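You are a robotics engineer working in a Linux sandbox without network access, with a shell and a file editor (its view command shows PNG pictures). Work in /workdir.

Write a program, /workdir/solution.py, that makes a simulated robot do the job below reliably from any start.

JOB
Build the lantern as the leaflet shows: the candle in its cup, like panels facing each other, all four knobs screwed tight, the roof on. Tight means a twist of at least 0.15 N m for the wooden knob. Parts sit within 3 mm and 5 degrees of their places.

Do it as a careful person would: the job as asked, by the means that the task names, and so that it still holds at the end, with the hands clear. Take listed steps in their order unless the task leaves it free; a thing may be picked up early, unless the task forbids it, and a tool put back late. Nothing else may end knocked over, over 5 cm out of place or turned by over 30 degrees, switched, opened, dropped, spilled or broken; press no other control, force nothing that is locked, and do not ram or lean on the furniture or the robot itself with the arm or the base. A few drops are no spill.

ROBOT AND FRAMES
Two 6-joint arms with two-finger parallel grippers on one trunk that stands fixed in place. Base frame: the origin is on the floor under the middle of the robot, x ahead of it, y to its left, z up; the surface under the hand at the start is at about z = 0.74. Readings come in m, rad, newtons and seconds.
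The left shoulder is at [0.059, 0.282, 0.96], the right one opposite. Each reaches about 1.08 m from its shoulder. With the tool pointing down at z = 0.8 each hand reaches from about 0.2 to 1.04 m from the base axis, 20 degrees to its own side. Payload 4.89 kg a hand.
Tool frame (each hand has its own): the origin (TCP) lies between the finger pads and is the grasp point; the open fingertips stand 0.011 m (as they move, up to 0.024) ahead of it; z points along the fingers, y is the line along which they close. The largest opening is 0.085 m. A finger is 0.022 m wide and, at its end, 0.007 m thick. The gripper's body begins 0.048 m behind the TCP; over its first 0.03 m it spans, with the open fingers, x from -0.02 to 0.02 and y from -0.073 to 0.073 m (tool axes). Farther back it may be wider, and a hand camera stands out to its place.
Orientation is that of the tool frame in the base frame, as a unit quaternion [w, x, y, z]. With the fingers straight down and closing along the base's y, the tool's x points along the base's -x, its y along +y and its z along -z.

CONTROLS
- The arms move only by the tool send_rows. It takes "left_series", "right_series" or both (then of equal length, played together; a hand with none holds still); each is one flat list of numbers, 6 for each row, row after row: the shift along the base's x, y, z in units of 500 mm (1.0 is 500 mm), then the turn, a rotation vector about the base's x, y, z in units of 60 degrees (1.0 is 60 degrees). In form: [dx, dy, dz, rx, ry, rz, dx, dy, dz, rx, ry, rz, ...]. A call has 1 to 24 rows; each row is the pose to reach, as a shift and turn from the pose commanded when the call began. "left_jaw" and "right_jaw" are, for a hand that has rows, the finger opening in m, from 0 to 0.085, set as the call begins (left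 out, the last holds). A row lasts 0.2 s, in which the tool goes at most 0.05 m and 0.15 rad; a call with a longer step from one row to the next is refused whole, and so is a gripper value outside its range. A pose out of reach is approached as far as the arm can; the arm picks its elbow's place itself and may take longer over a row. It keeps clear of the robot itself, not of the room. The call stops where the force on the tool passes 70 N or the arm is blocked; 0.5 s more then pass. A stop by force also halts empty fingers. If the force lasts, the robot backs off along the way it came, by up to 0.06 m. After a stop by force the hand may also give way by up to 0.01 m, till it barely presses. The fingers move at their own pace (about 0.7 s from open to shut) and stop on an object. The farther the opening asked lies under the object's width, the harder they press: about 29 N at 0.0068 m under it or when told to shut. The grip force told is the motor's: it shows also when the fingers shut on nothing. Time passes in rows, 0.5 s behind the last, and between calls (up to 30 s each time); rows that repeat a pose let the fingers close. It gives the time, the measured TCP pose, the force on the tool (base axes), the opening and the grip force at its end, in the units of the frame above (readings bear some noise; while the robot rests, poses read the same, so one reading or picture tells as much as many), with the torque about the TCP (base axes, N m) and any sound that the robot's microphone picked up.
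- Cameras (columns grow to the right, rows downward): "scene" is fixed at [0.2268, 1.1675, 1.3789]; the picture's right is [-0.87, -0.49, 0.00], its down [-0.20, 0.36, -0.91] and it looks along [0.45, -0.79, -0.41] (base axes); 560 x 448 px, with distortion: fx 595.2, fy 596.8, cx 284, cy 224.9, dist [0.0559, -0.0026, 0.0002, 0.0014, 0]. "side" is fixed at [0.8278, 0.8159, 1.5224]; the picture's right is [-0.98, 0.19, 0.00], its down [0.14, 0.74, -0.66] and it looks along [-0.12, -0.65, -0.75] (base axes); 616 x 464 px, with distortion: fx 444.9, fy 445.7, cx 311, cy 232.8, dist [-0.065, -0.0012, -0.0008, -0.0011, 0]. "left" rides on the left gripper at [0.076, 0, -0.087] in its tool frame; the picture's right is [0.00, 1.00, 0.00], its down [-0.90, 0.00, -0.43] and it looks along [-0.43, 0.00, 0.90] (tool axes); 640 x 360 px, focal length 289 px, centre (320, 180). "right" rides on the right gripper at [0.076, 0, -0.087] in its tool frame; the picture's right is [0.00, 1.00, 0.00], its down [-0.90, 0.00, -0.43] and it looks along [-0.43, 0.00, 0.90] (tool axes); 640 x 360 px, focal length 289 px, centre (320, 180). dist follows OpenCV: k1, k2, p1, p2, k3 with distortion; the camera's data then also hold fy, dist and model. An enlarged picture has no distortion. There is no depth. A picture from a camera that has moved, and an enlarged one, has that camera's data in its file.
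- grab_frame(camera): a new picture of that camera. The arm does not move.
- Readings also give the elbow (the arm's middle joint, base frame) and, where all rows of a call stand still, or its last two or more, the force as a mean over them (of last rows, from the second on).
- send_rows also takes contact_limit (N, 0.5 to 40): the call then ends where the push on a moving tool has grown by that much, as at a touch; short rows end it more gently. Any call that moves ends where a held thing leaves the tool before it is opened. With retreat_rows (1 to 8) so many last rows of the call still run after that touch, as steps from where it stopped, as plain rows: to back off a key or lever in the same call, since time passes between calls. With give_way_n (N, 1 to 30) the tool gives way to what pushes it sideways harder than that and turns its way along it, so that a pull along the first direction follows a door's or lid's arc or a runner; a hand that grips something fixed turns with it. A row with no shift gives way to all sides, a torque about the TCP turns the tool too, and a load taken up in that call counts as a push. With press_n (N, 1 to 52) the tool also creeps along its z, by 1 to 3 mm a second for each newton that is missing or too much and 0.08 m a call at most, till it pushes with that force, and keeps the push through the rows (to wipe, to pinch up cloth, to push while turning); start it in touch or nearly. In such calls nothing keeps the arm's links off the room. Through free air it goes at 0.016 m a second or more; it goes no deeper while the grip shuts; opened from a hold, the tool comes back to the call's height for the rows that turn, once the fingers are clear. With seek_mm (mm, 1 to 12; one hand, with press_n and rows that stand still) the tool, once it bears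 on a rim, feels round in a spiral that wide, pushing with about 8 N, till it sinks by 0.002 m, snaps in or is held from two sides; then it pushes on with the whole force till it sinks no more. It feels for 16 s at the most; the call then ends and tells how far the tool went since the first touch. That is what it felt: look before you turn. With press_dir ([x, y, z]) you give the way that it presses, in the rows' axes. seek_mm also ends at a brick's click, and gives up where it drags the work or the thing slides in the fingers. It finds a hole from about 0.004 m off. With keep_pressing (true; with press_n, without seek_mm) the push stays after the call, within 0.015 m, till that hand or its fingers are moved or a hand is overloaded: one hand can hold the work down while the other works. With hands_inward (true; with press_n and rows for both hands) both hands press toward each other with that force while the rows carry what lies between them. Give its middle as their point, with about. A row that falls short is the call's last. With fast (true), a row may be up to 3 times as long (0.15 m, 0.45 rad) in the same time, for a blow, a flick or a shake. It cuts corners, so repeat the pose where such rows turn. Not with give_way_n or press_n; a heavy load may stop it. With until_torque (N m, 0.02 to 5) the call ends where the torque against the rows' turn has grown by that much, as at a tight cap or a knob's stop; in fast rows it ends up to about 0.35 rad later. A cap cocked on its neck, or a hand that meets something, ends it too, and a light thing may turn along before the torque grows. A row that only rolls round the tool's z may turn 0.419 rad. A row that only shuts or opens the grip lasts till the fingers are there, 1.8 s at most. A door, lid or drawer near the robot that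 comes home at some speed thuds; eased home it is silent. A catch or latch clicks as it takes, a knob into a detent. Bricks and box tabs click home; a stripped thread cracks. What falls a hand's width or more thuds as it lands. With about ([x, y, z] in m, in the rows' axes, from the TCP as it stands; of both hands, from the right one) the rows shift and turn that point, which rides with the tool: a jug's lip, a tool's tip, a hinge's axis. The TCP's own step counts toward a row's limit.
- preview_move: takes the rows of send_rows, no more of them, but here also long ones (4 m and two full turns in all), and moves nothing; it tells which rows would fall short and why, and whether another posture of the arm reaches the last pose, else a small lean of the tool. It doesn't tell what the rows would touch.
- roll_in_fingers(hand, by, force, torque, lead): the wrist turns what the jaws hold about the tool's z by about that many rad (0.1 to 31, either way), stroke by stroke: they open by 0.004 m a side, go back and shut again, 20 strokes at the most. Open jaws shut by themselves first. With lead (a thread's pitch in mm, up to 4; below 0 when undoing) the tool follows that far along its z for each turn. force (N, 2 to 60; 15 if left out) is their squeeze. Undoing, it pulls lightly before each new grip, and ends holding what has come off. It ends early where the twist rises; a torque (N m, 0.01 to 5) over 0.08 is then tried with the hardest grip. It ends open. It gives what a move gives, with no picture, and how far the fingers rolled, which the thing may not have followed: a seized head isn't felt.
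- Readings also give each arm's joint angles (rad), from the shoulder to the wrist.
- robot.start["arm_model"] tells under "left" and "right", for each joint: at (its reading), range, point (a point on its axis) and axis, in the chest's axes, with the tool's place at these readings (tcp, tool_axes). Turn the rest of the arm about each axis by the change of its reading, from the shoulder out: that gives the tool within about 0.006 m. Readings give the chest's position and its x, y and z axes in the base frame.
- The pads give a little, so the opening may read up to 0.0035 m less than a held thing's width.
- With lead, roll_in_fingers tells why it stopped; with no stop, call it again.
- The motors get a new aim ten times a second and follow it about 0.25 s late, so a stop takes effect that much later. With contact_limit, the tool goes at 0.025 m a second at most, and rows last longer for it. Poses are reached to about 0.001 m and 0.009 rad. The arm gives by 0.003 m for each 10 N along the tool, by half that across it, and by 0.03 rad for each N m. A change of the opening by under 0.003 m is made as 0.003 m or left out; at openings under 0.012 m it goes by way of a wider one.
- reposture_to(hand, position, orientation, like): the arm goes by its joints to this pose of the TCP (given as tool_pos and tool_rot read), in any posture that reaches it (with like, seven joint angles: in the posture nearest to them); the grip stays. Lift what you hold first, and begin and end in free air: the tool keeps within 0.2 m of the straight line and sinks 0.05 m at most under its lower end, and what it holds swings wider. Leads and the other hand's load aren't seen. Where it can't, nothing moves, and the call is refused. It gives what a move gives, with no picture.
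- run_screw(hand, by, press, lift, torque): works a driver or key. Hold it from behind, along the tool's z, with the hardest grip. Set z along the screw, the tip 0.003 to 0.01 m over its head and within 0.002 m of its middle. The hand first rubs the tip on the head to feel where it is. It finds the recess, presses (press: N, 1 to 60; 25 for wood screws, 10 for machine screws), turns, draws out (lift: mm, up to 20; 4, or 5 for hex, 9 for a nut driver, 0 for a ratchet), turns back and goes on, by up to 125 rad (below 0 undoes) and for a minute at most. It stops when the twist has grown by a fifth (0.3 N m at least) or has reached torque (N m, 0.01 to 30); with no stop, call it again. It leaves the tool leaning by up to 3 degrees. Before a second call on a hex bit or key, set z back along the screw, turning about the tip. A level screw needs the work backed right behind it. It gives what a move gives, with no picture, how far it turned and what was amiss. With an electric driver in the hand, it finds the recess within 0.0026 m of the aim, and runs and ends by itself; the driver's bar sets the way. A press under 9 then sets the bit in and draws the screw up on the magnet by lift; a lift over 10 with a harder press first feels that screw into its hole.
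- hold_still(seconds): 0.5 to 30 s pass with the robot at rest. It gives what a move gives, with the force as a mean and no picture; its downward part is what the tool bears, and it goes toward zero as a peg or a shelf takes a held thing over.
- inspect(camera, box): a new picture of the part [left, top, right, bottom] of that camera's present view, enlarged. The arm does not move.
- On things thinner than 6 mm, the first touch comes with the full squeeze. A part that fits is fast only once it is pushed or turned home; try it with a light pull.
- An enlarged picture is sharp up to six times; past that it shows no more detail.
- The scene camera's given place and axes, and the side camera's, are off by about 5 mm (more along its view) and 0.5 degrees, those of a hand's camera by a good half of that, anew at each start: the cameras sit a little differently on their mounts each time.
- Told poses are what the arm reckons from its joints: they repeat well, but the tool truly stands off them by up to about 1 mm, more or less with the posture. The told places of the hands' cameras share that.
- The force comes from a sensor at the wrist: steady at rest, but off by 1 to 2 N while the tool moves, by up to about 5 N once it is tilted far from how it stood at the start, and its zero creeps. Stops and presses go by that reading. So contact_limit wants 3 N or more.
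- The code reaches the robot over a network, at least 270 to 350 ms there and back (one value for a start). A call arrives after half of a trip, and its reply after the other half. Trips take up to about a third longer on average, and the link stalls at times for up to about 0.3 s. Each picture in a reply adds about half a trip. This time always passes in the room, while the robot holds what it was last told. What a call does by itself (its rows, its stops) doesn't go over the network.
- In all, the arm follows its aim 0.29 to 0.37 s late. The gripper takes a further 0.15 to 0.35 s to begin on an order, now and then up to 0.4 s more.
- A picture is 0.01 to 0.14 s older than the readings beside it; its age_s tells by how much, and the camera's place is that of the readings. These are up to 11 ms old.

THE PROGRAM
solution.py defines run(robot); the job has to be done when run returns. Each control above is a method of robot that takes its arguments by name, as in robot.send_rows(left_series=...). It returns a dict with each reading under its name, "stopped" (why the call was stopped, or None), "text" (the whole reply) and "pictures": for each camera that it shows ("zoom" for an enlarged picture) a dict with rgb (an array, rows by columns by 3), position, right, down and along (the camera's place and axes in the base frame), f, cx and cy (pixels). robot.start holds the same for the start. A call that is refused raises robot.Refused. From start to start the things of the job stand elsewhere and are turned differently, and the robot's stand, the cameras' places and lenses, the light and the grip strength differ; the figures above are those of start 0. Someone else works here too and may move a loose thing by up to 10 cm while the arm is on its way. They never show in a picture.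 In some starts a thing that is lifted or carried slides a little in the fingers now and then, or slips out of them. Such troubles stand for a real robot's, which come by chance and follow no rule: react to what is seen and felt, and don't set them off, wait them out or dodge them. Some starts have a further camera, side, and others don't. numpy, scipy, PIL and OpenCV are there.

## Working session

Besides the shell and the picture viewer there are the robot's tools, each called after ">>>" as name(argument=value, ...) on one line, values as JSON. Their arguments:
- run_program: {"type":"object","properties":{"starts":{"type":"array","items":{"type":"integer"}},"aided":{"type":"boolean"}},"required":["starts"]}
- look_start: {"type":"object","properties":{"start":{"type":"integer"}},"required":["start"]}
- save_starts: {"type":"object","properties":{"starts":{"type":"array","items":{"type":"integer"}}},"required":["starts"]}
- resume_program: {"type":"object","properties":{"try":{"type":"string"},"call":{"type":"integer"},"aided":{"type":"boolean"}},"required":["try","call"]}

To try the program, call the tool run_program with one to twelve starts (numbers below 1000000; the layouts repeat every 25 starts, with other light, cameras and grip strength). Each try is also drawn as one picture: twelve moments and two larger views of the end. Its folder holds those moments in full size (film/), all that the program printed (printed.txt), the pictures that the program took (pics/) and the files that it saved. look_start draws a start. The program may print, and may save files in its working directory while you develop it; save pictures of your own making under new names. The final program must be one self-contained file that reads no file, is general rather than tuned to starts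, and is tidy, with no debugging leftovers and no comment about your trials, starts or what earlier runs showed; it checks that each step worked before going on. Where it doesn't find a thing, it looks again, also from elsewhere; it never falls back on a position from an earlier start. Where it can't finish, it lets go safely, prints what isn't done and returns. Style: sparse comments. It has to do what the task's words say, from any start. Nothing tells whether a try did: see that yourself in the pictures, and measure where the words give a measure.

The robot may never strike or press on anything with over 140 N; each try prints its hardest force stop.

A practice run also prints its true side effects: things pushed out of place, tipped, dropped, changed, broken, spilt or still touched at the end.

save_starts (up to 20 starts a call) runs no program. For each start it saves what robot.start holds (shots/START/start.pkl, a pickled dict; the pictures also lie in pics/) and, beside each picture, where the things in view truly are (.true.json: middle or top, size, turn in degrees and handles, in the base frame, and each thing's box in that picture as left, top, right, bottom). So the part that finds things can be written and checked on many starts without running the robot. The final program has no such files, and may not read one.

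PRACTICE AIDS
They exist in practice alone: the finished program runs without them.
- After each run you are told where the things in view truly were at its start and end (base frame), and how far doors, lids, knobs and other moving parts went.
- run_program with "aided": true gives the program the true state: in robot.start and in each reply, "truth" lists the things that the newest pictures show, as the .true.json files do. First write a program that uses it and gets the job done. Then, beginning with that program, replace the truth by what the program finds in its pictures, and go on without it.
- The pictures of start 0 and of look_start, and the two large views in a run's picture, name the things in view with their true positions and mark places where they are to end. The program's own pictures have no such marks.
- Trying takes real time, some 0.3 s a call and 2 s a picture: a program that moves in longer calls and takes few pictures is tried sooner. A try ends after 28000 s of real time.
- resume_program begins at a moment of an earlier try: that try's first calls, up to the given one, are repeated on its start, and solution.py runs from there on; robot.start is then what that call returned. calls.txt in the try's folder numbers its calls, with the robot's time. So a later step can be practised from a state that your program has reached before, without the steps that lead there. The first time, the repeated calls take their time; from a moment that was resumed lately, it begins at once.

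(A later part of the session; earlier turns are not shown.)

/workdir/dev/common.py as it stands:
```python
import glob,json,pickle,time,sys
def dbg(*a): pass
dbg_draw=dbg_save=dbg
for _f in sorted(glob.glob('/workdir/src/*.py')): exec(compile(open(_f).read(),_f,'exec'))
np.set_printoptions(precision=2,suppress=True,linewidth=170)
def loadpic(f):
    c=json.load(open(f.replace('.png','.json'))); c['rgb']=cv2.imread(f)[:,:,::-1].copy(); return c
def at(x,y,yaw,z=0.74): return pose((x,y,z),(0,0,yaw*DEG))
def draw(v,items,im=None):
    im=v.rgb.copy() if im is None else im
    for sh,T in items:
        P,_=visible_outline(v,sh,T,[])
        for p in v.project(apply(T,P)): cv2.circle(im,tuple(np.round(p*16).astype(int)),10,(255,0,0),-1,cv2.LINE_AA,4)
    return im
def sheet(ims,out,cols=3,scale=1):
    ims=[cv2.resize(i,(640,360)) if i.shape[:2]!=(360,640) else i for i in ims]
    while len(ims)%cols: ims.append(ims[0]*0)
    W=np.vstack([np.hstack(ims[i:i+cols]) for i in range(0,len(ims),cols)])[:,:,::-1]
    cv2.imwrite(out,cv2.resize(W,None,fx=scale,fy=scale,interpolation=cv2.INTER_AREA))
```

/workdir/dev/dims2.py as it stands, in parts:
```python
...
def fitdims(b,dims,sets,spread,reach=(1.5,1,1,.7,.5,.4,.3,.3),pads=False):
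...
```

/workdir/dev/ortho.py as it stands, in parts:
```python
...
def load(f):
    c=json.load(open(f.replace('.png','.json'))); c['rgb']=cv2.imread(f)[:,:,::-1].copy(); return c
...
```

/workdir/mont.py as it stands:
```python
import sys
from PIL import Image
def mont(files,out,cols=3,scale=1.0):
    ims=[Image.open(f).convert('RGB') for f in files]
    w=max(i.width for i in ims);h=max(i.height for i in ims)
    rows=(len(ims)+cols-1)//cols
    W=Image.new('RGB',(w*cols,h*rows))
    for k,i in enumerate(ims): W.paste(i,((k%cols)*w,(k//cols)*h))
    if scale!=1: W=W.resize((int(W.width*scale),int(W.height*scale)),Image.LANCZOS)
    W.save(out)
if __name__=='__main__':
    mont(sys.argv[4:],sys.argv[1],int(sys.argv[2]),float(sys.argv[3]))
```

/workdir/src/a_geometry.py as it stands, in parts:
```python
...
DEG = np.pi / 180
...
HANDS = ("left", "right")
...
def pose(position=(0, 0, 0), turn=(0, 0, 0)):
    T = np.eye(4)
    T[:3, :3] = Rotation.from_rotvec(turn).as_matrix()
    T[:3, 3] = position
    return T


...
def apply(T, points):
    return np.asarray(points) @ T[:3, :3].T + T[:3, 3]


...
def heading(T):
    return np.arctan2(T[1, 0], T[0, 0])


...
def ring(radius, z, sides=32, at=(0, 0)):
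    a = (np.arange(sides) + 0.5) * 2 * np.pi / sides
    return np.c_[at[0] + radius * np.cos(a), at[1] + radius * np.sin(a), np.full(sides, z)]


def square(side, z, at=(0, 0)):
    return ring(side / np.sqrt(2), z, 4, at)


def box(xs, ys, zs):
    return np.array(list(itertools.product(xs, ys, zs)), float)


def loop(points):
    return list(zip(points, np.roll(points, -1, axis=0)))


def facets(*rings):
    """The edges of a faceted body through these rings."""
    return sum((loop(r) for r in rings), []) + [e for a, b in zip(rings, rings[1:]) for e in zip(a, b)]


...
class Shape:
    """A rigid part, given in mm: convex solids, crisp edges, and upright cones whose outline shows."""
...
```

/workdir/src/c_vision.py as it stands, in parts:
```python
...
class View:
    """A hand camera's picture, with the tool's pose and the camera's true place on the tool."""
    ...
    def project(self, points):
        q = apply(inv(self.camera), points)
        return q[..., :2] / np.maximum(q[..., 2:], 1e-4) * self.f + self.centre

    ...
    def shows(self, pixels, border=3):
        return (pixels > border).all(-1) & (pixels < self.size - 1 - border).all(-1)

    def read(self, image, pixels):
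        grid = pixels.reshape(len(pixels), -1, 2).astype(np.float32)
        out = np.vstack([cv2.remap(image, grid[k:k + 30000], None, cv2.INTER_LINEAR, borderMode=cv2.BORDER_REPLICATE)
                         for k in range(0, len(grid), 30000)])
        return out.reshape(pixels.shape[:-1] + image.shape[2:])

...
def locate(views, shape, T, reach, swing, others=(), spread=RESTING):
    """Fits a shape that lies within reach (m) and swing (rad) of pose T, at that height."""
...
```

```bash
cd /workdir && grep -E "^#(209|210|211|212|213|257|258|259|260|261|270|271|272|273) " runs/011_start24/log.txt | grep -v TEXT | sed 's/STOP\[[^]]*\]/STOP/' | cut -c1-200; for r in 011_start7 010_start0; do echo $r; grep -E "=====|probe|lowered" runs/$r/log.txt | awk '{ if ($2=="=====") printf "\n%s %s: ", $3,$4; else if ($2=="probe") printf "%s ", $NF; else printf "| %s", $0 }' | cut -c1-200; done; ls runs
```

```text
#209 L (646.0 -122.7 983.5|138.7 t0.3) w6.0 F[0.2, 0.8, -1.0] T[-0.11, 0.03, -0.01] rows 3 {'contact_limit': 15} (646.1 -122.4 983.5|138.7 t0.2)
#210 L (646.0 -122.6 984.5|138.7 t0.3) w6.0 F[0.1, 0.8, -0.6] T[-0.11, 0.02, 0.0] rows 1 {'contact_limit': 9} (645.3 -122.0 984.5|138.7 t0.3)
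#210   over <-0.25 -0.97 108.56|-0.27 0.15 0.03>
#211 L (644.5 -121.6 979.1|138.7 t0.4) w6.0 F[-1.1, 1.6, -0.2] T[-0.07, 0.01, 0.0] STOP rows 9 {'contact_limit': 7} (646.0 -122.6 975.5|138.7 t0.3)
#211   probe [ 0. -1.  0.] below rim 2.8
#212 L (644.6 -122.3 979.0|138.7 t0.6) w6.0 F[-1.9, 2.6, 0.9] T[0.03, 0.15, 0.0] STOP rows 17 {'contact_limit': 9} (644.5 -121.0 879.1|138.7 t0.4)
#212   lowered <-2.10 -0.04 103.06|0.07 0.39 0.03>
#213 L (644.7 -122.8 1007.4|138.7 t0.4) w6.0 F[-0.2, 0.6, -1.0] T[-0.08, -0.02, -0.01] rows 3 {'contact_limit': 20} (644.6 -122.3 1007.9|138.7 t0.6)
#257 L (720.5 -41.4 983.7|138.2 t0.2) w6.0 F[-0.3, 1.0, -1.2] T[-0.15, -0.03, 0.01] rows 4 {'contact_limit': 15} (720.5 -41.5 984.0|138.2 t0.2)
#258 L (716.8 -40.6 984.6|138.2 t0.2) w6.0 F[0.0, 0.9, -0.8] T[-0.11, 0.01, 0.0] rows 1 {'contact_limit': 9} (716.9 -40.9 984.7|138.2 t0.2)
#258   over <-1.65 0.17 108.43|-0.27 0.02 -0.15>
#259 L (717.6 -41.0 977.0|138.3 t0.3) w6.0 F[1.1, -0.1, -0.4] T[-0.21, -0.09, 0.02] rows 9 {'contact_limit': 7} (716.8 -40.6 976.6|138.2 t0.2)
#259   probe [ 1. -1.  0.] below rim 5.2
#260 L (717.5 -41.2 967.2|138.3 t0.3) w6.0 F[0.0, 1.2, -0.7] T[-0.17, -0.01, -0.01] STOP rows 17 {'contact_limit': 9} (717.8 -41.5 879.0|138.3 t0.3)
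#260   lowered <-1.00 0.05 91.03|-0.01 0.05 0.00>
#261 L (717.1 -40.7 1008.8|138.2 t0.6) w6.0 F[-0.1, 0.9, -1.2] T[-0.13, -0.01, -0.01] rows 5 {'contact_limit': 20} (717.5 -41.2 1008.2|138.3 t0.3)
#270 L (719.3 -42.2 984.3|138.2 t0.5) w6.0 F[-0.1, 1.1, -0.9] T[-0.14, -0.01, 0.0] rows 1 {'contact_limit': 9} (719.5 -41.9 984.4|138.2 t0.5)
#270   over <0.92 -0.88 108.69|-0.15 -0.11 -0.19>
#271 L (719.8 -42.7 975.3|138.2 t0.5) w6.0 F[-0.2, 0.4, -0.7] T[-0.06, -0.02, 0.01] rows 9 {'contact_limit': 7} (719.2 -42.1 975.3|138.2 t0.5)
#271   probe [-1.  0.  0.] below rim 6.3
#272 L (719.3 -42.3 878.8|138.2 t0.5) w6.0 F[0.1, 0.9, -0.5] T[-0.13, 0.01, 0.02] rows 16 {'contact_limit': 9} (720.0 -42.7 878.3|138.2 t0.5)
#273 L (719.3 -42.3 874.7|138.2 t0.4) w6.0 F[-1.4, 1.6, 5.4] T[-0.12, -0.04, 0.02] rows 8 {'contact_limit': 9} (719.3 -42.3 871.8|138.2 t0.5)
#273   lowered <1.12 -1.06 -0.91|-0.19 -0.22 -0.19>
011_start7
| #48   lowered <0.25 -0.04 1.15|0.09 -0.28 -0.14>
cup cpu: 2.6 | #97   lowered <0.35 0.26 1.30|-0.34 -0.26 -0.04>
candle cpu: 5.4 | #118   lowered <-0.22 0.25 0.85|-0.13 -0.12 -0.01>
post cpu: 6.4 3.5 | #138   lowered <0.72 -0.11 0.49|-0.01 -0.25 -0.20>
post cpu: 6.3 3.8 | #158   lowered <0.20 0.27 0.16|-0.29 0.08 -0.08>
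post cpu: -0.6 5.2 3.6 | #180   lowered <0.96 0.12 0.40|-0.11 -0.23 -0.04>
post cpu: 6.6 3.6 | #198   lowered <0.51 -0.32 0.26|0.06 -0.21 -0.16>
arched panel: 5.7 | #214   lowered <0.79 -0.24 91.88|-0.36 -0.22 0.01>5.8 | #225   lowered <0.79 0.46 -0.91|0.09 0.32 -0.17>
arched panel: 5.3 | #243   lowered <0.62 -0.77 -0.65|-0.13 0.06 0.00>
crossed panel: 6.4 | #262   lowered <0.35 -0.17 -0.28|-0.13 0.12 0.05>
crossed panel: 5.8 | #280   lowered <0.59 0.38 -0.59|-0.12 -0.07 -0.09>
top frame: 5.8 | #299   lowered <0.07 0.52 0.62|0.09 -0.11 -0.25>
knob cpu: | #316   lowered <0.09 0.23 -1.02|-0.12 0.01 0.04>
knob cpu: | #333   lowered <-0.07 0.64 1.37|0.06 -0.00 -0.26>
knob cpu: | #347   lowered <-0.24 0.47 0.42|-0.32 0.21 -0.09>
knob cpu: | #368   lowered <-0.47 0.04 0.19|-0.03 0.30 -0.12>
knob cpu: | #388   lowered <-0.10 0.36 -0.24|0.02 -0.24 -0.30>
roof cpu: 1.1 1.1 0.9 1.1 1.2 0.9 1.0 0.8 1.0 1.1 0.3 1.2 0.4 5.7 | #455   lowered <1.11 0.48 -0.02|0.08 -0.81 -0.06>
010_start0

cup cpu: 3.5 
candle cpu: 6.3 
post cpu: 6.1 3.7 
post cpu: 0.0 6.5 4.3 
post cpu: 0.4 6.4 5.0 
post cpu: 5.6 3.8 
arched panel: 6.4 
arched panel: 6.2 
crossed panel: 4.8 
crossed panel: 6.3 
top frame: 5.1 
knob cpu: 
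knob cpu: 
knob cpu: 
knob cpu: 
knob cpu: 
roof cpu: |     dbg_state(b); dbg('=====', kind.name, 'cpu %.0f' % time.process_time()); inner(kind)
003_start0
004_start0
005_start0
006_start16
006_start19
006_start4
006_start6
007_start0
008_start0
009_start0
010_start0
011_start1
011_start12
011_start24
011_start7
012_start24
```

```bash
cd /workdir && cd runs/011_start24 && python3 ../../mont.py /workdir/m1.png 2 0.7 d0235_grip.jpg d0235_near.jpg d0307_grip.jpg d0300_measure.jpg; python3 -c "
from PIL import Image; print(Image.open('d0235_grip.jpg').size)"; ls d04[4-9]* d05*
```

```text
(640, 360)
d0446_check.jpg
d0446_lantern.jpg
d0448_measure.jpg
d0455_grip.jpg
d0455_lantern.jpg
d0455_near.jpg
d0464_check.jpg
d0464_lantern.jpgls: cannot access 'd05*': No such file or directory
```

View /workdir/m1.png

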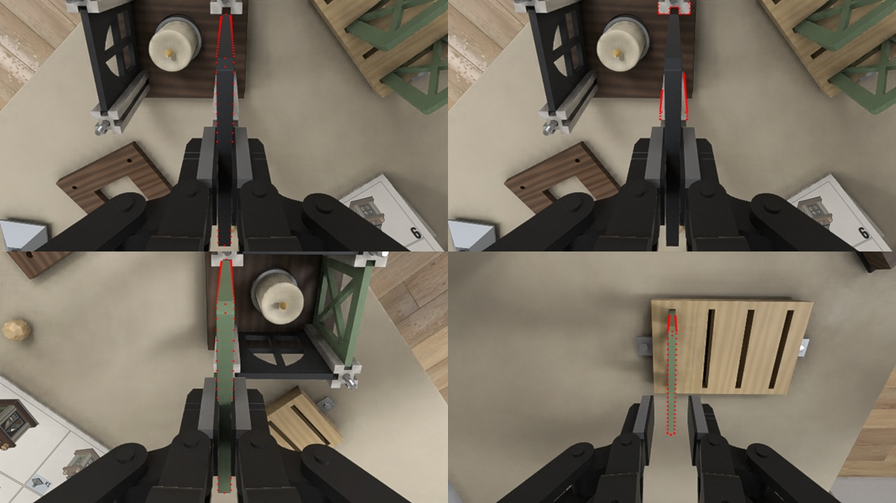

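```bash
cd /workdir && awk '/===== roof/,0' runs/011_start7/log.txt | grep -v "rows\|TEXT\|probe" | cut -c1-170 | head -40; ls runs/011_start7/d039* runs/011_start7/d04*; ls runs/011_start7/pics | tail -32 | grep png | tr '\n' ' '; ls runs/011_start24/pics | tail -12| grep png; cat dev/dims5.py
```

```text
#395 ===== roof cpu 64
#395 plan roof right (1113.2 -460.2 803.5|177.9 t45.0) -> (687.2 -55.6 940.9|-168.4 t44.9) 2.97
#397   measure roof (1120.3 -460.5 740.1|57.7 t0.0) <-2.23 0.05 -0.04|0.01 -0.03 -0.19> q 0.52 c 0.31 n 156
#399   width 0.0216
#405   grip roof <2.45 0.46 3.46|-1.12 0.63 -0.23> q 0.44 0.44 n 172
#405   lantern (696.1 -53.5 740.9|71.7 t0.1) <0.19 0.31 -0.73|0.07 -0.14 0.04> q 0.67 n 475
#405   near <0.22 -0.06 -0.22|-0.01 -0.02 -0.10> q 0.71 n 97
#408   over <-0.07 -0.14 12.13|-0.20 0.23 0.04>
#411   over <0.22 0.03 11.15|0.02 0.14 0.13>
#414   over <0.61 0.04 11.08|0.48 0.08 -0.06>
#417   over <-0.11 1.02 11.80|0.39 -0.08 -0.10>
#420   over <-0.78 0.09 11.05|0.20 -0.36 -0.18>
#423   over <0.79 0.29 11.83|0.61 -0.17 -0.01>
#426   over <0.53 0.43 11.62|0.34 -0.19 -0.25>
#429   over <0.39 -0.26 11.30|0.53 -0.58 -0.30>
#432   over <0.00 -0.04 11.87|0.49 -0.44 0.05>
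#435   over <1.52 1.03 11.82|0.40 -0.19 -0.10>
#438   over <0.81 -0.37 10.85|0.76 -0.77 -0.22>
#441   over <-0.83 -0.16 11.84|0.19 -0.83 -0.34>
#444   over <-0.09 1.34 10.15|0.25 -0.87 -0.18>
#450   grip roof <5.76 -0.26 4.82|0.24 1.83 -0.49> q 0.45 0.45 n 174
#450   lantern (696.0 -53.9 740.8|71.7 t0.1) <-0.08 -0.37 -0.10|-0.01 -0.01 -0.00> q 0.70 n 449
#450   near <0.17 0.00 -0.07|-0.01 -0.01 -0.09> q 0.74 n 85
#453   over <-0.28 -0.15 11.27|-0.11 -0.36 0.01>
#455   lowered <1.11 0.48 -0.02|0.08 -0.81 -0.06>
#459   lantern (695.7 -53.8 740.7|71.7 t0.1) <-0.29 0.02 -0.06|-0.01 0.05 0.01> q 0.62 n 569
#459   check roof <0.90 -0.33 0.36|0.22 -0.43 -0.36> q 0.51 0.25 n 115
runs/011_start7/d0395_check.jpg
runs/011_start7/d0395_lantern.jpg
runs/011_start7/d0397_measure.jpg
runs/011_start7/d0405_grip.jpg
runs/011_start7/d0405_lantern.jpg
runs/011_start7/d0405_near.jpg
runs/011_start7/d0450_grip.jpg
runs/011_start7/d0450_lantern.jpg
runs/011_start7/d0450_near.jpg
runs/011_start7/d0459_check.jpg
runs/011_start7/d0459_lantern.jpg
411_right.png 412_zoom.png 426_right.png 427_zoom.png 429_right.png 435_right.png 436_zoom.png 448_right.png 449_zoom.png 451_right.png 458_right.png 459_zoom.png 504_right.png 505_zoom.png 513_right.png 514_zoom.png 502_zoom.png
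504_right.png
510_right.png
511_zoom.png
519_right.png
520_zoom.png
import sys; sys.argv=['x']
src=open('dev/dims2.py').read().split("if __name__")[0]; exec(src)
st=pickle.load(open('runs/007_start0/state0109.pkl','rb')); M=dict(zip(HANDS,st['mounts']))
def views(run,lo,hi):
    out=[]
    for f in sorted(glob.glob(f'runs/{run}/pics/*.png')):
        n=int(f.split('/')[-1][:3]); name=f.split('_')[-1][:-4]
        if not lo<=n<=hi or name in('scene','side'): continue
        p=loadpic(f); h=name if name in HANDS else ('left' if p['position'][1]>0.0 else 'right')
        out.append(View(p,M[h],0.085)); out[-1].n=n; out[-1].name=name
    return out
V=views('007_start0',1,100)+views('004_start0',1,999)
def near(T,sh,d): return [v for v in V if v.shows(v.project(apply(T,sh.middle)[None]),30)[0] and v.scale(T[:3,3])>d]
FIX=np.array([0.02,0.02,0.0001,0.0005,0.0005,0.3]); ims=[]
def go(kind,fn,dims,T,**k):
    global ims
    vs=near(T,kind.shape,600)
    T=locate(vs,kind.shape,T,0.003,2*DEG).pose; print(T[:3,3]*1000,heading(T)/DEG); T=at(*T[:2,3],heading(T)/DEG)
    sh,ps=fitdims(fn,dims,[(vs,T)],FIX,**k); print(ps[0][:3,3]*1000)
    ims+=[draw(v,[(sh,ps[0])]) for v in sorted(vs,key=lambda v:-v.scale(T[:3,3]))[:2]]
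go(BASE,base_shape,['side','top','pad','padh','pitch','pocket','recess','shank','tip','tipz','flat'],at(0.887,0.130,-97),reach=(2,1.5,1,1,.7,.5,.4,.3,.3))
ims=[]
go(ROOF,roof_shape,['side','z0','z1','top','z2','r'],at(0.797,-0.120,57),reach=(3,2,1.5,1,1,.7,.5,.4,.3,.3))
print(open('dev/shapes0.py').read().split('def frame_shape')[1][:400])
go(FRAME,frame_shape,[k for k in inspect.signature(frame_shape).parameters],at(0.998,-0.127,180))
sheet(ims,'m1.png',2,0.8)
```

```bash
cd /workdir && python3 - <<'E'
import cv2,numpy as np
fs=['runs/011_start7/pics/451_right.png','runs/011_start7/pics/459_zoom.png','runs/011_start7/pics/505_zoom.png','runs/011_start7/pics/514_zoom.png','runs/011_start24/pics/511_zoom.png','runs/011_start24/pics/520_zoom.png']
ims=[cv2.imread(f) for f in fs]
cv2.imwrite('m1.png',np.vstack([np.hstack(ims[i:i+2]) for i in (0,2,4)]))
E
grep -n "def roof_shape" -A10 dev/shapes0.py; grep -n "def fitdims" -A36 dev/dims*.py | cut -c1-200 | head -60
```

```text
23:def roof_shape(side=76,z0=6,z1=8,top=20,z2=43,r=8,z3=60,spig=58):
24-    rs=[square(side,z0),square(side,z1),square(top,z2)]
25-    return Shape([np.vstack(rs),np.vstack([ring(r,z2,16),ring(r,62,16)]),box((-spig/2,spig/2),(-spig/2,spig/2),(0,z0))],facets(*rs)+loop(ring(r,z2,16)),[(0,0,r,z2,r,z3)])
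26-def frame_shape(side=150,win=62,h=12,pitch=55,hole=3.6):
27-    e=facets(square(side,0),square(side,h))+facets(square(win,0),square(win,h))
28-    for at in square(2*pitch,0)[:,:2]: e+=loop(ring(hole,h,12,at))
29-    return Shape(quarters(box((win/2,side/2),(-side/2,side/2),(0,h))),e,spacing=4)
30-def panel_shape(w=93,h=105,t=6,c=2.5):
31-    o=np.array([(w/2-c,0,0),(w/2,0,c),(w/2,0,h-c),(w/2-c,0,h),(c-w/2,0,h),(-w/2,0,h-c),(-w/2,0,c),(c-w/2,0,0)])
32-    rs=[o+[0,-t/2,0],o+[0,t/2,0]]
33-    return Shape([np.vstack(rs)],facets(*rs),spacing=4,period=180)
dev/dims.py:52:def fitdims(items,out):
dev/dims.py-53-    # items: (builder, dims dict to fit, pose, views); one camera correction shared, and a small shift per view
dev/dims.py-54-    import inspect
dev/dims.py-55-    names=[];x0=[];sig=[]
dev/dims.py-56-    for k in range(6): names.append(f'cam{k}');x0.append(0);sig.append(0.003 if k<3 else 0.005)
dev/dims.py-57-    idx=[]
dev/dims.py-58-    for b,dims,T,views in items:
dev/dims.py-59-        d0={k:p.default for k,p in inspect.signature(b).parameters.items()}
dev/dims.py-60-        i0=len(x0); x0+=[0]*6; sig+=[0.002,0.002,0.0007,0.001,0.001,0.3]; names+=[b.__name__+str(k) for k in range(6)]
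dev/dims.py-61-        for k in dims: names.append(b.__name__+'.'+k); x0.append(d0[k]); sig.append(3)
dev/dims.py-62-        idx.append(i0)
dev/dims.py-63-    x0=np.array(x0,float);x=x0.copy();sig=np.array(sig)
dev/dims.py-64-    for it,Rmm in enumerate([5,4,3,2,2,1.5,1.5,1,1,.7,.7,.5,.5,.5]):
dev/dims.py-65-        H=np.diag(1/sig**2);g=(x0-x)/sig**2;ims=[]
dev/dims.py-66-        for (b,dims,T,views),i0 in zip(items,idx):
dev/dims.py-67-            mk=lambda x:b(**dict(zip(dims,x[i0+6:i0+6+len(dims)])))
dev/dims.py-68-            sh=mk(x); alts=[]
dev/dims.py-69-            for j in range(len(dims)):
dev/dims.py-70-                y=x.copy();y[i0+6+j]+=0.02;alts.append(mk(y))
dev/dims.py-71-            for v in views:
dev/dims.py-72-                C=v.T@pose(x[:3],x[3:6]); O=moved(T,x[i0:i0+6]); eye=apply(inv(O),C[:3,3])
dev/dims.py-73-                P,Tn=sh.outline(eye); uv,z=proj(v,C,apply(O,P)); ok=(uv>3).all(1)&(uv<[636,356]).all(1)&(P@O[2,:3]+O[2,3]>getattr(v,'zmin',0))
dev/dims.py-74-                P,Tn,uv,z=P[ok],Tn[ok],uv[ok],z[ok]
dev/dims.py-75-                t=proj(v,C,apply(O,P+1e-4*Tn))[0]-uv;t/=norm(t)[:,None];n=t[:,::-1]*[1,-1]
dev/dims.py-76-                R=max(2,round(Rmm*MM*v.f/np.median(z))); s,w=match(v,uv,n,R)
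dev/dims.py-77-                J=np.zeros((len(P),len(x)))
dev/dims.py-78-                for k in range(6):
dev/dims.py-79-                    e=np.zeros(6);e[k]=1e-5
dev/dims.py-80-                    J[:,k]=((proj(v,C@pose(e[:3],e[3:]),apply(O,P))[0]-uv)*n).sum(1)/1e-5
dev/dims.py-81-                    J[:,i0+k]=((proj(v,C,apply(moved(O,e),P))[0]-uv)*n).sum(1)/1e-5
dev/dims.py-82-                if it>=4:
dev/dims.py-83-                  for j,a in enumerate(alts):
dev/dims.py-84-                    Q=a.outline(eye)[0]; from scipy.spatial import cKDTree
dev/dims.py-85-                    dd,ii=cKDTree(Q).query(P); Q=np.where((dd<6e-5)[:,None],Q[ii],P)
dev/dims.py-86-                    J[:,i0+6+j]=((proj(v,C,apply(O,Q))[0]-uv)*n).sum(1)/0.02
dev/dims.py-87-                w=w/(1+(s/(R/2.5))**2)**2/4
dev/dims.py-88-                H+=J.T@(J*w[:,None]);g+=J.T@(w*s)
--
dev/dims2.py:4:def fitdims(b,dims,sets,spread,reach=(1.5,1,1,.7,.5,.4,.3,.3),pads=False):
dev/dims2.py-5-    global PADS
dev/dims2.py-6-    d={k:inspect.signature(b).parameters[k].default for k in dims}; d0=dict(d); poses=[T for v,T in sets]
dev/dims2.py-7-    for R in reach:
dev/dims2.py-8-        sh=b(**d); alts=[b(**{**d,k:d[k]+0.02}) for k in dims]; n=len(dims)
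dev/dims2.py-9-        if pads: PADS=sh
dev/dims2.py-10-        N=n+6*len(sets); A=np.zeros((N,N)); g=np.zeros(N); A[range(n),range(n)]=1/4; g[:n]=[(d0[k]-d[k])/4 for k in dims]; q=[]
dev/dims2.py-11-        for i,(views,T0) in enumerate(sets):
dev/dims2.py-12-            own=np.arange(n+6*i,n+6*i+6); A[own,own]=spread**-2.; g[own]=spread**-2.*offset(poses[i],T0); idx=np.r_[0:n,own]
dev/dims2.py-13-            for v in views:
dev/dims2.py-14-                m=Matches(v,sh,poses[i],[],R*MM)
dev/dims2.py-15-                if not len(m.points): continue
dev/dims2.py-16-                r,w,s,W=m.equations(poses[i]); eye=apply(inv(poses[i]),v.camera[:3,3]); J=[]
dev/dims2.py-17-                for a in alts:
dev/dims2.py-18-                    Q=a.outline(eye)[0]; dd,ii=cKDTree(Q).query(m.points); J.append((((Q[ii]-m.points)*(dd<6e-5)[:,None]@poses[i][:3,:3].T)*s).sum(1)/0.02)
dev/dims2.py-19-                J=np.c_[np.array(J).T,s,np.cross(W-poses[i][:3,3],s)]; A[np.ix_(idx,idx)]+=J.T@(J*w[:,None]); g[idx]+=J.T@(w*r); q.append(w.mean())
dev/dims2.py-20-        x=np.linalg.solve(A,g)
dev/dims2.py-21-        for k,e in zip(dims,x): d[k]+=e
dev/dims2.py-22-        poses=[moved(T,x[n+6*i:n+6*i+6]) for i,T in enumerate(poses)]
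dev/dims2.py-23-    sd=np.sqrt(np.diag(np.linalg.inv(A)))
dev/dims2.py-24-    print(b.__name__,' '.join(f'{k}={d[k]:.2f}±{e:.2f}' for k,e in zip(dims,sd)),'q',np.round(np.mean(q),2))
dev/dims2.py-25-    return b(**d),poses
```

View /workdir/m1.png

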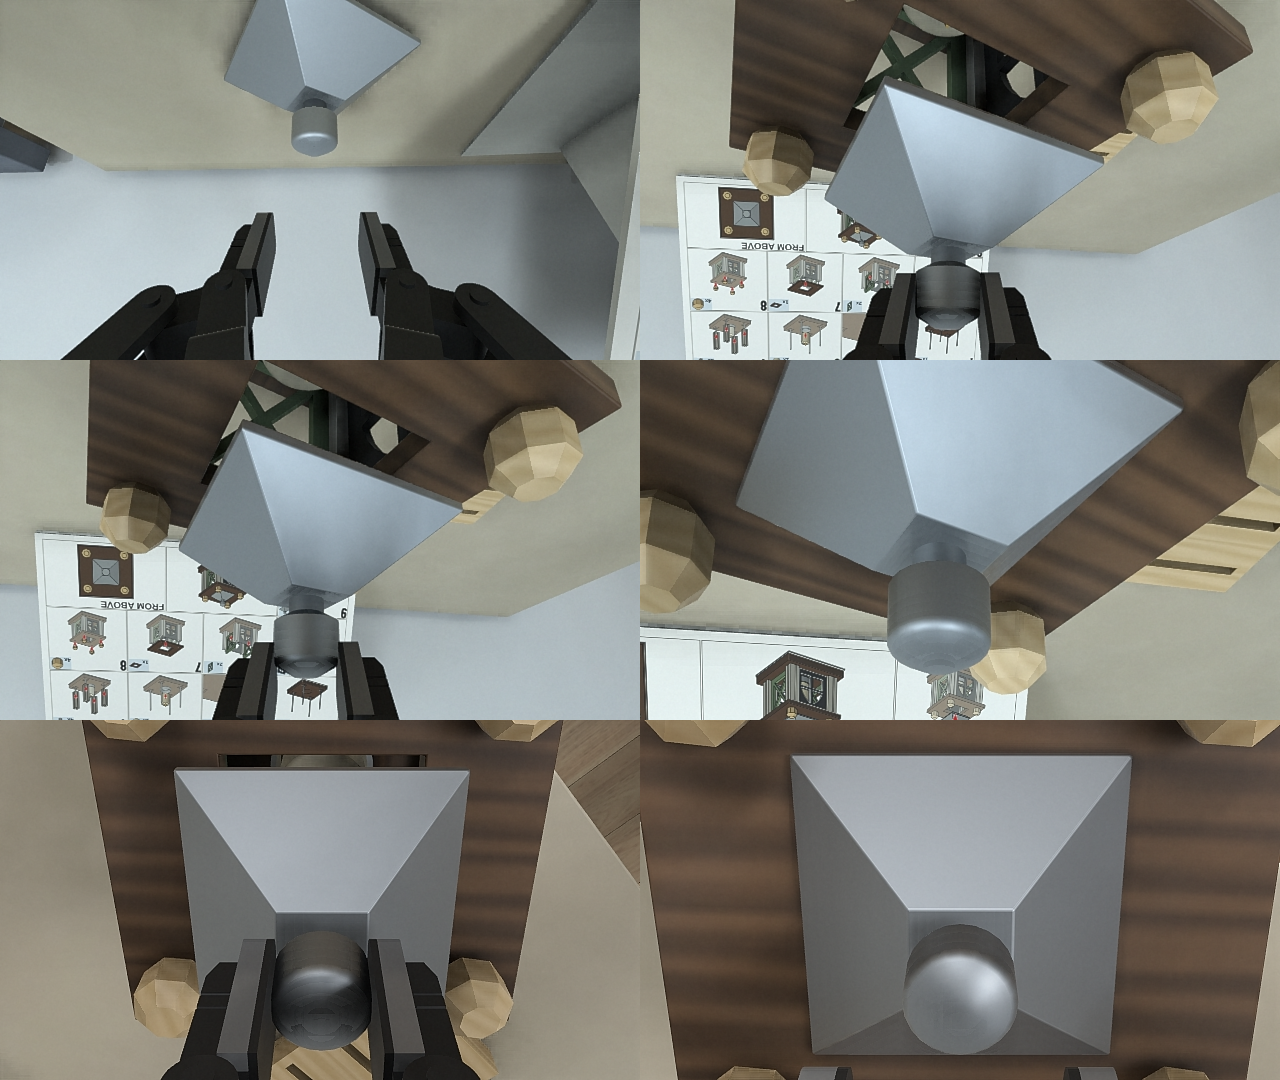

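```bash
cd /workdir && cat > dev/dims6.py <<'E'
import sys; sys.argv=['x']
src=open('dev/dims2.py').read().split("if __name__")[0]; exec(src)
def roof2(side=76,z0=7,z1=9.5,top=26,z2=36,r=11,z3=44,z4=57,neck=6):
    rs=[square(side,z0),square(side,z1),square(top,z2)]
    return Shape([np.vstack(rs),np.vstack([ring(r,z3,32),ring(r,z4+2,32),ring(r-4,62,32)]),np.vstack([ring(neck,z2,16),ring(neck,z3,16)]),box((-32,32),(-32,32),(0,z0))],facets(*rs)+loop(ring(r,z3,32)),[(0,0,r,z3,r,z4),(0,0,neck,z2,neck,z3)],spacing=2)
def V(run,ns,op):
    M=dict(zip(HANDS,pickle.load(open(sorted(glob.glob(f'runs/{run}/state*'))[0],'rb'))['mounts']))
    return [View(loadpic(glob.glob(f'runs/{run}/pics/{n:03d}_*.png')[0]),M['right'],op) for n in ns]
def survey(run):
    M=dict(zip(HANDS,pickle.load(open(sorted(glob.glob(f'runs/{run}/state*'))[0],'rb'))['mounts']))
    return [View(loadpic(f),M['right'],0.085) for f in sorted(glob.glob(f'runs/{run}/pics/0[2-4]*_right.png'))]
FIX=np.array([0.02,0.02,0.0003,0.0005,0.0005,0.3])
S=[(V('011_start7',[451],.038),at(1.1203,-.4605,57.7)),(V('011_start7',[513,514],.031),at(.696,-.054,71.7,.8775)),(V('011_start24',[504],.038)+survey('011_start24'),at(.754,-.544,37)),(V('011_start24',[519,520],.031),at(.682,-.082,48.4,.8775))]
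sh=roof2(); S2=[]
for vs,T in S:
    vs=[v for v in vs if v.shows(v.project(apply(T,sh.middle)[None]),10)[0]]
    f=locate(vs,sh,T,0.003,2*DEG); print(len(vs),f.quality,f.pose[:3,3]*1000); S2.append((vs,at(*f.pose[:2,3],heading(f.pose)/DEG,T[2,3])))
sh,ps=fitdims(roof2,['side','z0','z1','top','z2','r','z3','neck'],S2,FIX,reach=(3,2,1.5,1,1,.7,.5,.4,.3,.3))
print([p[:3,3]*1000 for p in ps])
sheet([draw(vs[-1] if i%2 else vs[0],[(sh,p)]) for i,((vs,_),p) in enumerate(zip(S2,ps))],'m1.png',2,1)
E
python3 dev/dims6.py
```

```text
1 0.511211006581687 [1120.59 -460.5   740.61]
2 0.5082929583813112 [696.16 -54.3  877.83]
5 0.5687861452009433 [ 755.2 -544.1  741.7]
2 0.5657440788803145 [684.32 -80.12 879.12]
roof2 side=75.95±0.08 z0=11.03±0.20 z1=10.99±0.20 top=21.91±0.07 z2=36.70±0.19 r=11.04±0.04 z3=44.84±0.20 neck=6.02±0.16 q 0.77
[array([1119.81, -460.61,  740.27]), array([696.19, -54.51, 876.73]), array([ 755.11, -543.91,  740.23]), array([684.24, -80.19, 877.94])]
```

View /workdir/m1.png

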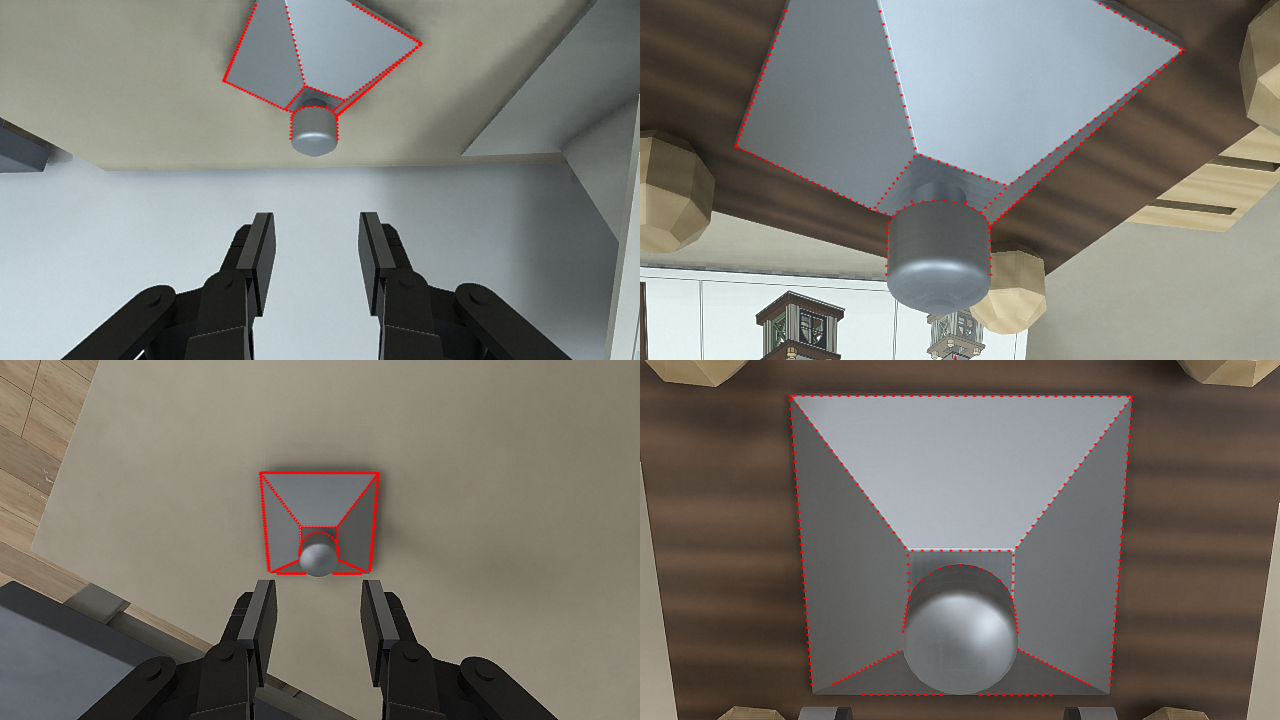

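```bash
cd /workdir && awk '/===== knob/{n++} n==1' runs/011_start24/log.txt | sed 's/STOP\[[^]]*\]/STOP/' | cut -c1-420; grep -h "  check\|  grip" runs/011_start{7,24}/log.txt runs/010_start0/log.txt | sort -k2,3 -s | cut -c1-110
```

```text
#337 ===== knob cpu 53
#337 plan knob right (913.3 -502.0 769.0|-160.3 t0.0) -> (687.7 -157.6 913.6|-176.7 t0.0) 0.0
#338 R (912.5 -502.5 817.3|-160.2 t0.4) w41.2 F[0.5, -0.3, 0.7] T[0.06, 0.09, 0.03] rows 16 {'right_jaw': 0.041} (913.3 -502.0 817.5|-160.3 t0.0)
#339   measure knob (912.6 -502.2 741.3|18.3 t0.0) <-0.66 -0.19 -0.21|0.00 -0.01 -1.40> q 0.80 c 0.95 n 149
#340 R (912.1 -502.9 768.7|-161.7 t0.3) w41.2 F[0.4, -0.5, 0.5] T[0.09, 0.06, 0.02] rows 5 {'contact_limit': 6} (912.6 -502.2 768.8|-161.7 t0.0)
#341 R (912.1 -502.9 768.8|-161.7 t0.3) w24.8 F[0.0, -0.7, 0.3] T[0.12, -0.01, 0.03] rows 1 {'right_jaw': 0.0} (912.1 -502.9 768.7|-161.7 t0.3)
#341   width 0.0248
#342 R (912.0 -502.8 793.4|-161.7 t0.3) w24.8 F[0.6, -0.9, 0.2] T[0.15, 0.1, 0.02] rows 4 {} (912.1 -502.9 793.8|-161.7 t0.3)
#343 R (687.2 -158.2 945.5|-176.6 t0.4) w24.8 F[0.3, -0.5, 0.3] T[0.09, 0.04, 0.02] rows 17 {} (687.0 -157.7 945.7|-176.7 t0.4)
#344 R (687.1 -158.1 945.7|-176.6 t0.4) w24.8 F[0.5, -0.7, 0.1] T[0.11, 0.05, 0.01] rows 1 {} (687.2 -158.2 945.5|-176.6 t0.4)
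#346   grip knob <1.65 -0.06 -0.89|0.48 0.16 0.32> q 0.78 0.78 n 113
#346   lantern (682.8 -80.9 742.2|48.5 t0.1) <-0.47 0.41 0.14|0.14 0.02 0.18> q 0.61 n 877
#346   near <-0.53 -0.18 -0.06|0.02 -0.02 -0.15> q 0.41 n 16
#347 R (687.1 -158.2 945.6|-176.6 t0.5) w24.8 F[0.8, -0.1, 0.4] T[0.04, 0.11, 0.01] rows 2 {} (687.7 -157.9 945.9|-176.6 t0.5)
#348 R (688.0 -157.4 927.1|-176.4 t0.5) w24.8 F[-0.2, -0.2, 0.7] T[0.03, -0.02, 0.03] rows 4 {'contact_limit': 6} (688.0 -158.0 926.6|-176.6 t0.5)
#349 R (687.9 -157.6 921.8|-176.6 t0.5) w24.8 F[0.2, -0.4, 0.6] T[0.05, 0.03, 0.01] rows 1 {'contact_limit': 6} (688.0 -157.4 922.1|-176.4 t0.5)
#350 R (687.9 -157.6 922.0|-176.6 t0.5) w24.8 F[0.0, -0.3, 0.8] T[0.05, 0.0, 0.02] rows 1 {'contact_limit': 4} (687.9 -157.6 921.8|-176.6 t0.5)
#351 TEXT ["stopped in row 5 (right hand): the force on the tool changed by as much as was asked; the commanded pose now lies on the row's line, as far along as the tool got"]
#351 R (687.2 -158.1 918.3|-176.6 t0.6) w24.8 F[0.2, -0.6, 1.1] T[0.05, 0.1, 0.0] STOP rows 8 {'contact_limit': 4} (687.9 -157.5 915.0|-176.6 t0.5)
#351   lowered <-0.77 -0.24 -0.34|-0.16 0.12 -0.20>
#352 TEXT ['fingers rolled: 18.151', 'strokes: 7']
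#352 R (686.5 -158.2 916.3|43.6 t0.4) w38.4 F[0.7, -0.1, 0.3] T[0.05, 0.11, 0.03] roll <0.04 0.32 3.66|-0.43 1.09 -140.05>
#353 TEXT ['fingers rolled: 15.708', 'strokes: 6']
#353 R (686.5 -158.2 914.4|43.7 t0.4) w38.4 F[0.3, -0.2, 0.1] T[0.04, 0.06, 0.01] roll <0.04 0.32 1.76|-0.43 1.09 -139.95>
#354 TEXT ['fingers rolled: 2.443', 'strokes: 3', 'stopped: the twist at the wrist rose to the torque asked for']
#354 R (686.3 -158.1 913.9|132.4 t0.7) w38.4 F[0.6, 0.2, 0.6] T[-0.03, 0.09, 0.03] STOP roll <-1.26 0.55 1.26|0.03 0.31 -51.28>
#355 R (686.2 -158.0 953.9|132.4 t0.6) w38.4 F[0.5, 0.0, -0.3] T[0.01, 0.07, 0.0] rows 3 {} (686.3 -158.1 953.9|132.4 t0.7)
#356 R (687.6 -158.2 963.5|-176.4 t0.6) w38.4 F[0.6, -0.3, -0.1] T[0.05, 0.09, 0.0] rows 9 {} (687.2 -158.1 963.3|-176.6 t0.6)
#358   lantern (682.9 -81.0 742.2|48.2 t0.1) <0.09 -0.09 0.01|-0.03 -0.03 -0.31> q 0.62 n 990
#358   check knob <-0.32 -0.35 0.04|0.04 -0.16 -6.37> q 0.79 0.79 n 150
#229   check arched panel <-1.74 1.15 0.26|0.00 0.00 -0.03> q 0.70 0.64 n 46
#247   check arched panel <0.10 -0.61 -0.76|0.02 0.07 0.12> q 0.78 0.61 n 45
#226   check arched panel <0.08 0.01 -1.73|0.05 0.07 0.18> q 0.67 0.53 n 43
#277   check arched panel <1.56 -0.89 -0.72|0.04 0.05 -0.09> q 0.74 0.61 n 48
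#122   check candle <-0.82 0.00 1.49|-0.07 0.05 -0.00> q 0.64 0.63 n 68
#117   check candle <0.04 0.18 1.89|0.05 0.16 -0.01> q 0.60 0.60 n 68
#266   check crossed panel <0.10 0.75 0.04|0.03 -0.00 0.23> q 0.85 0.75 n 44
#284   check crossed panel <-0.01 -0.19 -0.06|0.05 -0.01 -0.12> q 0.89 0.80 n 44
#298   check crossed panel <1.19 1.11 -1.45|-0.08 0.08 -0.31> q 0.87 0.70 n 46
#317   check crossed panel <0.68 0.60 -1.84|-0.08 0.08 0.33> q 0.83 0.70 n 45
#101   check cup <-0.53 0.45 1.27|-0.04 -0.02 0.13> q 0.78 0.78 n 106
#96   check cup <0.81 -0.12 0.80|0.09 -0.19 0.03> q 0.90 0.89 n 106
#323   check knob <0.12 -0.14 -0.20|-0.07 -0.22 -3.35> q 0.76 0.76 n 148
#354   check knob <-0.22 -0.26 0.11|-0.09 -0.13 -5.54> q 0.75 0.74 n 148
#375   check knob <-0.30 0.07 0.37|-0.08 -0.05 -5.92> q 0.75 0.76 n 149
#395   check knob <-0.10 -0.12 0.34|-0.02 -0.30 -8.13> q 0.77 0.77 n 150
#358   check knob <-0.32 -0.35 0.04|0.04 -0.16 -6.37> q 0.79 0.79 n 150
#379   check knob <-0.39 -0.03 -0.03|0.05 -0.03 -6.15> q 0.80 0.80 n 150
#411   check knob <-0.28 -0.53 0.17|0.04 -0.08 -3.96> q 0.79 0.79 n 148
#446   check knob <-0.10 -0.34 -0.21|-0.14 -0.07 -9.17> q 0.77 0.77 n 159
#142   check post <-0.11 -0.13 0.72|-0.10 -0.05 -0.42> q 0.70 0.56 n 323
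#162   check post <-0.31 0.02 -0.05|-0.03 0.15 -0.07> q 0.67 0.55 n 326
#184   check post <-0.44 -0.14 0.41|-0.14 -0.01 -0.22> q 0.69 0.56 n 321
#202   check post <-0.31 -0.00 0.32|-0.06 -0.06 -0.08> q 0.68 0.57 n 322
#136   check post <-0.14 0.13 0.44|-0.07 -0.08 -0.06> q 0.71 0.59 n 322
#155   check post <0.34 -0.09 -0.25|-0.08 -0.12 0.20> q 0.71 0.56 n 324
#175   check post <-0.15 0.31 0.73|-0.04 -0.14 -0.09> q 0.66 0.57 n 324
#193   check post <-0.31 0.52 0.20|0.10 -0.02 -0.16> q 0.69 0.59 n 323
#459   check roof <0.90 -0.33 0.36|0.22 -0.43 -0.36> q 0.51 0.25 n 115
#464   check roof <1.42 0.97 0.63|0.38 -0.25 -0.01> q 0.61 0.48 n 157
#303   check top frame <-0.03 -0.15 0.23|-0.19 -0.08 -0.15> q 0.67 0.39 n 275
#337   check top frame <0.34 0.06 -0.09|0.21 -0.17 -0.13> q 0.64 0.38 n 275
#211   grip arched panel <0.45 0.05 0.14|-0.03 0.17 -0.00> q 0.69 0.69 n 66
#219   grip arched panel <0.32 -0.10 0.13|0.05 0.24 0.08> q 0.67 0.67 n 68
#238   grip arched panel <-0.60 0.02 -1.04|-0.01 -0.36 0.08> q 0.62 0.63 n 65
#202   grip arched panel <-0.44 -0.04 -0.57|0.02 -0.28 0.08> q 0.80 0.80 n 75
#217   grip arched panel <-0.02 -0.03 0.01|0.02 -0.04 0.01> q 0.79 0.78 n 75
#235   grip arched panel <0.46 0.00 -0.99|-0.02 -0.10 0.05> q 0.76 0.75 n 75
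#265   grip arched panel <-0.72 -0.08 -0.30|0.05 -0.48 0.04> q 0.77 0.73 n 71
#205   grip arched panel <-1.29 -0.04 -0.80|0.05 -0.22 0.03> q 0.71 0.68 n 104
#222   grip arched panel <-3.25 0.01 -0.64|0.01 -0.22 0.04> q 0.71 0.65 n 102
#112   grip candle <0.26 -0.12 -0.66|0.18 0.19 -0.02> q 0.62 0.61 n 73
#43   grip candle <1.13 0.25 -0.98|-0.28 0.23 0.00> q 0.75 0.65 n 79
#107   grip candle <0.70 -0.15 -2.28|0.14 0.45 -0.00> q 0.68 0.68 n 90
#100   grip candle <0.76 0.12 -1.83|-0.13 0.19 0.00> q 0.64 0.53 n 79
#256   grip crossed panel <-0.61 0.00 0.13|0.01 -0.27 -0.07> q 0.78 0.78 n 62
#275   grip crossed panel <-0.39 0.00 -1.12|-0.02 -0.26 -0.03> q 0.83 0.83 n 64
#287   grip crossed panel <-0.16 -0.03 -0.69|0.02 -0.15 0.14> q 0.91 0.91 n 76
#307   grip crossed panel <4.19 0.02 -1.05|-0.01 0.89 0.14> q 0.80 0.88 n 78
#242   grip crossed panel <-3.45 0.06 -0.45|-0.03 -0.29 0.01> q 0.80 0.81 n 102
#261   grip crossed panel <0.23 0.00 -0.88|0.01 -0.08 -0.01> q 0.80 0.80 n 103
#45   grip cup <-0.48 0.04 -0.40|-0.16 -0.37 -0.03> q 0.59 0.59 n 114
#93   grip cup <-0.30 0.00 -1.06|0.16 -0.39 0.03> q 0.68 0.68 n 116
#89   grip cup <1.00 0.02 0.15|-0.04 -0.01 -0.11> q 0.74 0.74 n 124
#80   grip cup <-0.76 -0.02 -0.48|0.20 -0.26 -0.01> q 0.74 0.74 n 125
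#312   grip knob <0.64 -0.01 -0.63|0.27 0.21 0.22> q 0.73 0.73 n 112
#330   grip knob <-0.95 -0.09 0.60|0.23 -0.86 0.09> q 0.78 0.78 n 114
#344   grip knob <0.92 -0.03 -1.16|0.06 0.13 0.15> q 0.73 0.73 n 113
#363   grip knob <0.59 0.01 -0.35|0.04 -0.22 0.45> q 0.72 0.69 n 116
#384   grip knob <-0.07 -0.04 -0.76|0.25 0.10 0.12> q 0.76 0.74 n 113
#346   grip knob <1.65 -0.06 -0.89|0.48 0.16 0.32> q 0.78 0.78 n 113
#367   grip knob <1.22 0.02 -0.24|-0.05 0.03 -0.00> q 0.78 0.78 n 114
#386   grip knob <-0.15 -0.03 0.47|-0.11 -1.85 0.01> q 0.81 0.81 n 110
#400   grip knob <1.77 0.06 -1.49|-0.20 -0.12 -0.06> q 0.74 0.74 n 112
#421   grip knob <1.20 -0.01 -0.53|-0.28 0.20 -0.13> q 0.64 0.63 n 101
#435   grip knob <1.92 -0.03 -1.17|0.06 0.02 0.10> q 0.72 0.72 n 111
#299   grip knob <0.69 0.02 -0.62|0.06 0.27 -0.14> q 0.78 0.78 n 112
#318   grip knob <1.07 -0.02 -0.54|0.25 0.16 -0.02> q 0.77 0.77 n 111
#337   grip knob <1.66 -0.02 -1.08|0.17 -0.05 -0.07> q 0.75 0.76 n 112
#354   grip knob <-1.38 -0.26 1.24|0.43 -1.40 0.14> q 0.78 0.77 n 114
#367   grip knob <0.95 0.02 -0.88|0.06 0.26 0.15> q 0.76 0.76 n 112
#132   grip post <-0.28 0.64 -1.29|-0.43 -0.08 -0.37> q 0.67 0.45 n 338
#151   grip post <-0.54 0.78 -0.76|-0.51 -0.08 0.19> q 0.64 0.38 n 338
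#171   grip post <-0.57 0.27 -1.03|-0.18 0.03 -0.07> q 0.66 0.66 n 339
#193   grip post <-0.51 -0.18 -0.67|0.14 0.13 0.35> q 0.56 0.56 n 326
#126   grip post <0.39 0.14 -1.12|-0.14 0.01 -0.06> q 0.71 0.71 n 338
#145   grip post <0.59 0.25 -0.71|-0.19 -0.06 0.41> q 0.70 0.70 n 338
#164   grip post <0.56 -0.04 -1.09|0.00 -0.06 -0.11> q 0.67 0.67 n 327
#184   grip post <0.42 -0.26 2.97|0.14 0.18 0.17> q 0.61 0.61 n 325
#119   grip post <-0.12 -0.15 -1.08|0.12 -0.04 0.20> q 0.76 0.76 n 338
#139   grip post <0.29 0.32 -1.79|-0.22 -0.04 -0.09> q 0.75 0.75 n 338
#162   grip post <-0.21 0.38 -1.04|-0.23 0.10 0.11> q 0.76 0.76 n 312
#185   grip post <-0.16 -0.64 -0.67|0.43 0.11 -0.02> q 0.77 0.77 n 324
#405   grip roof <2.45 0.46 3.46|-1.12 0.63 -0.23> q 0.44 0.44 n 172
#450   grip roof <5.76 -0.26 4.82|0.24 1.83 -0.49> q 0.45 0.45 n 174
#455   grip roof <-0.46 0.01 -0.47|-0.34 -2.56 0.31> q 0.51 0.50 n 138
#294   grip top frame <-0.14 0.10 0.25|0.14 -0.09 0.08> q 0.67 0.67 n 202
#328   grip top frame <0.52 0.10 0.55|-0.24 -0.03 0.09> q 0.60 0.62 n 191
#280   grip top frame <0.02 0.06 0.18|0.00 -0.06 0.01> q 0.64 0.64 n 215
```

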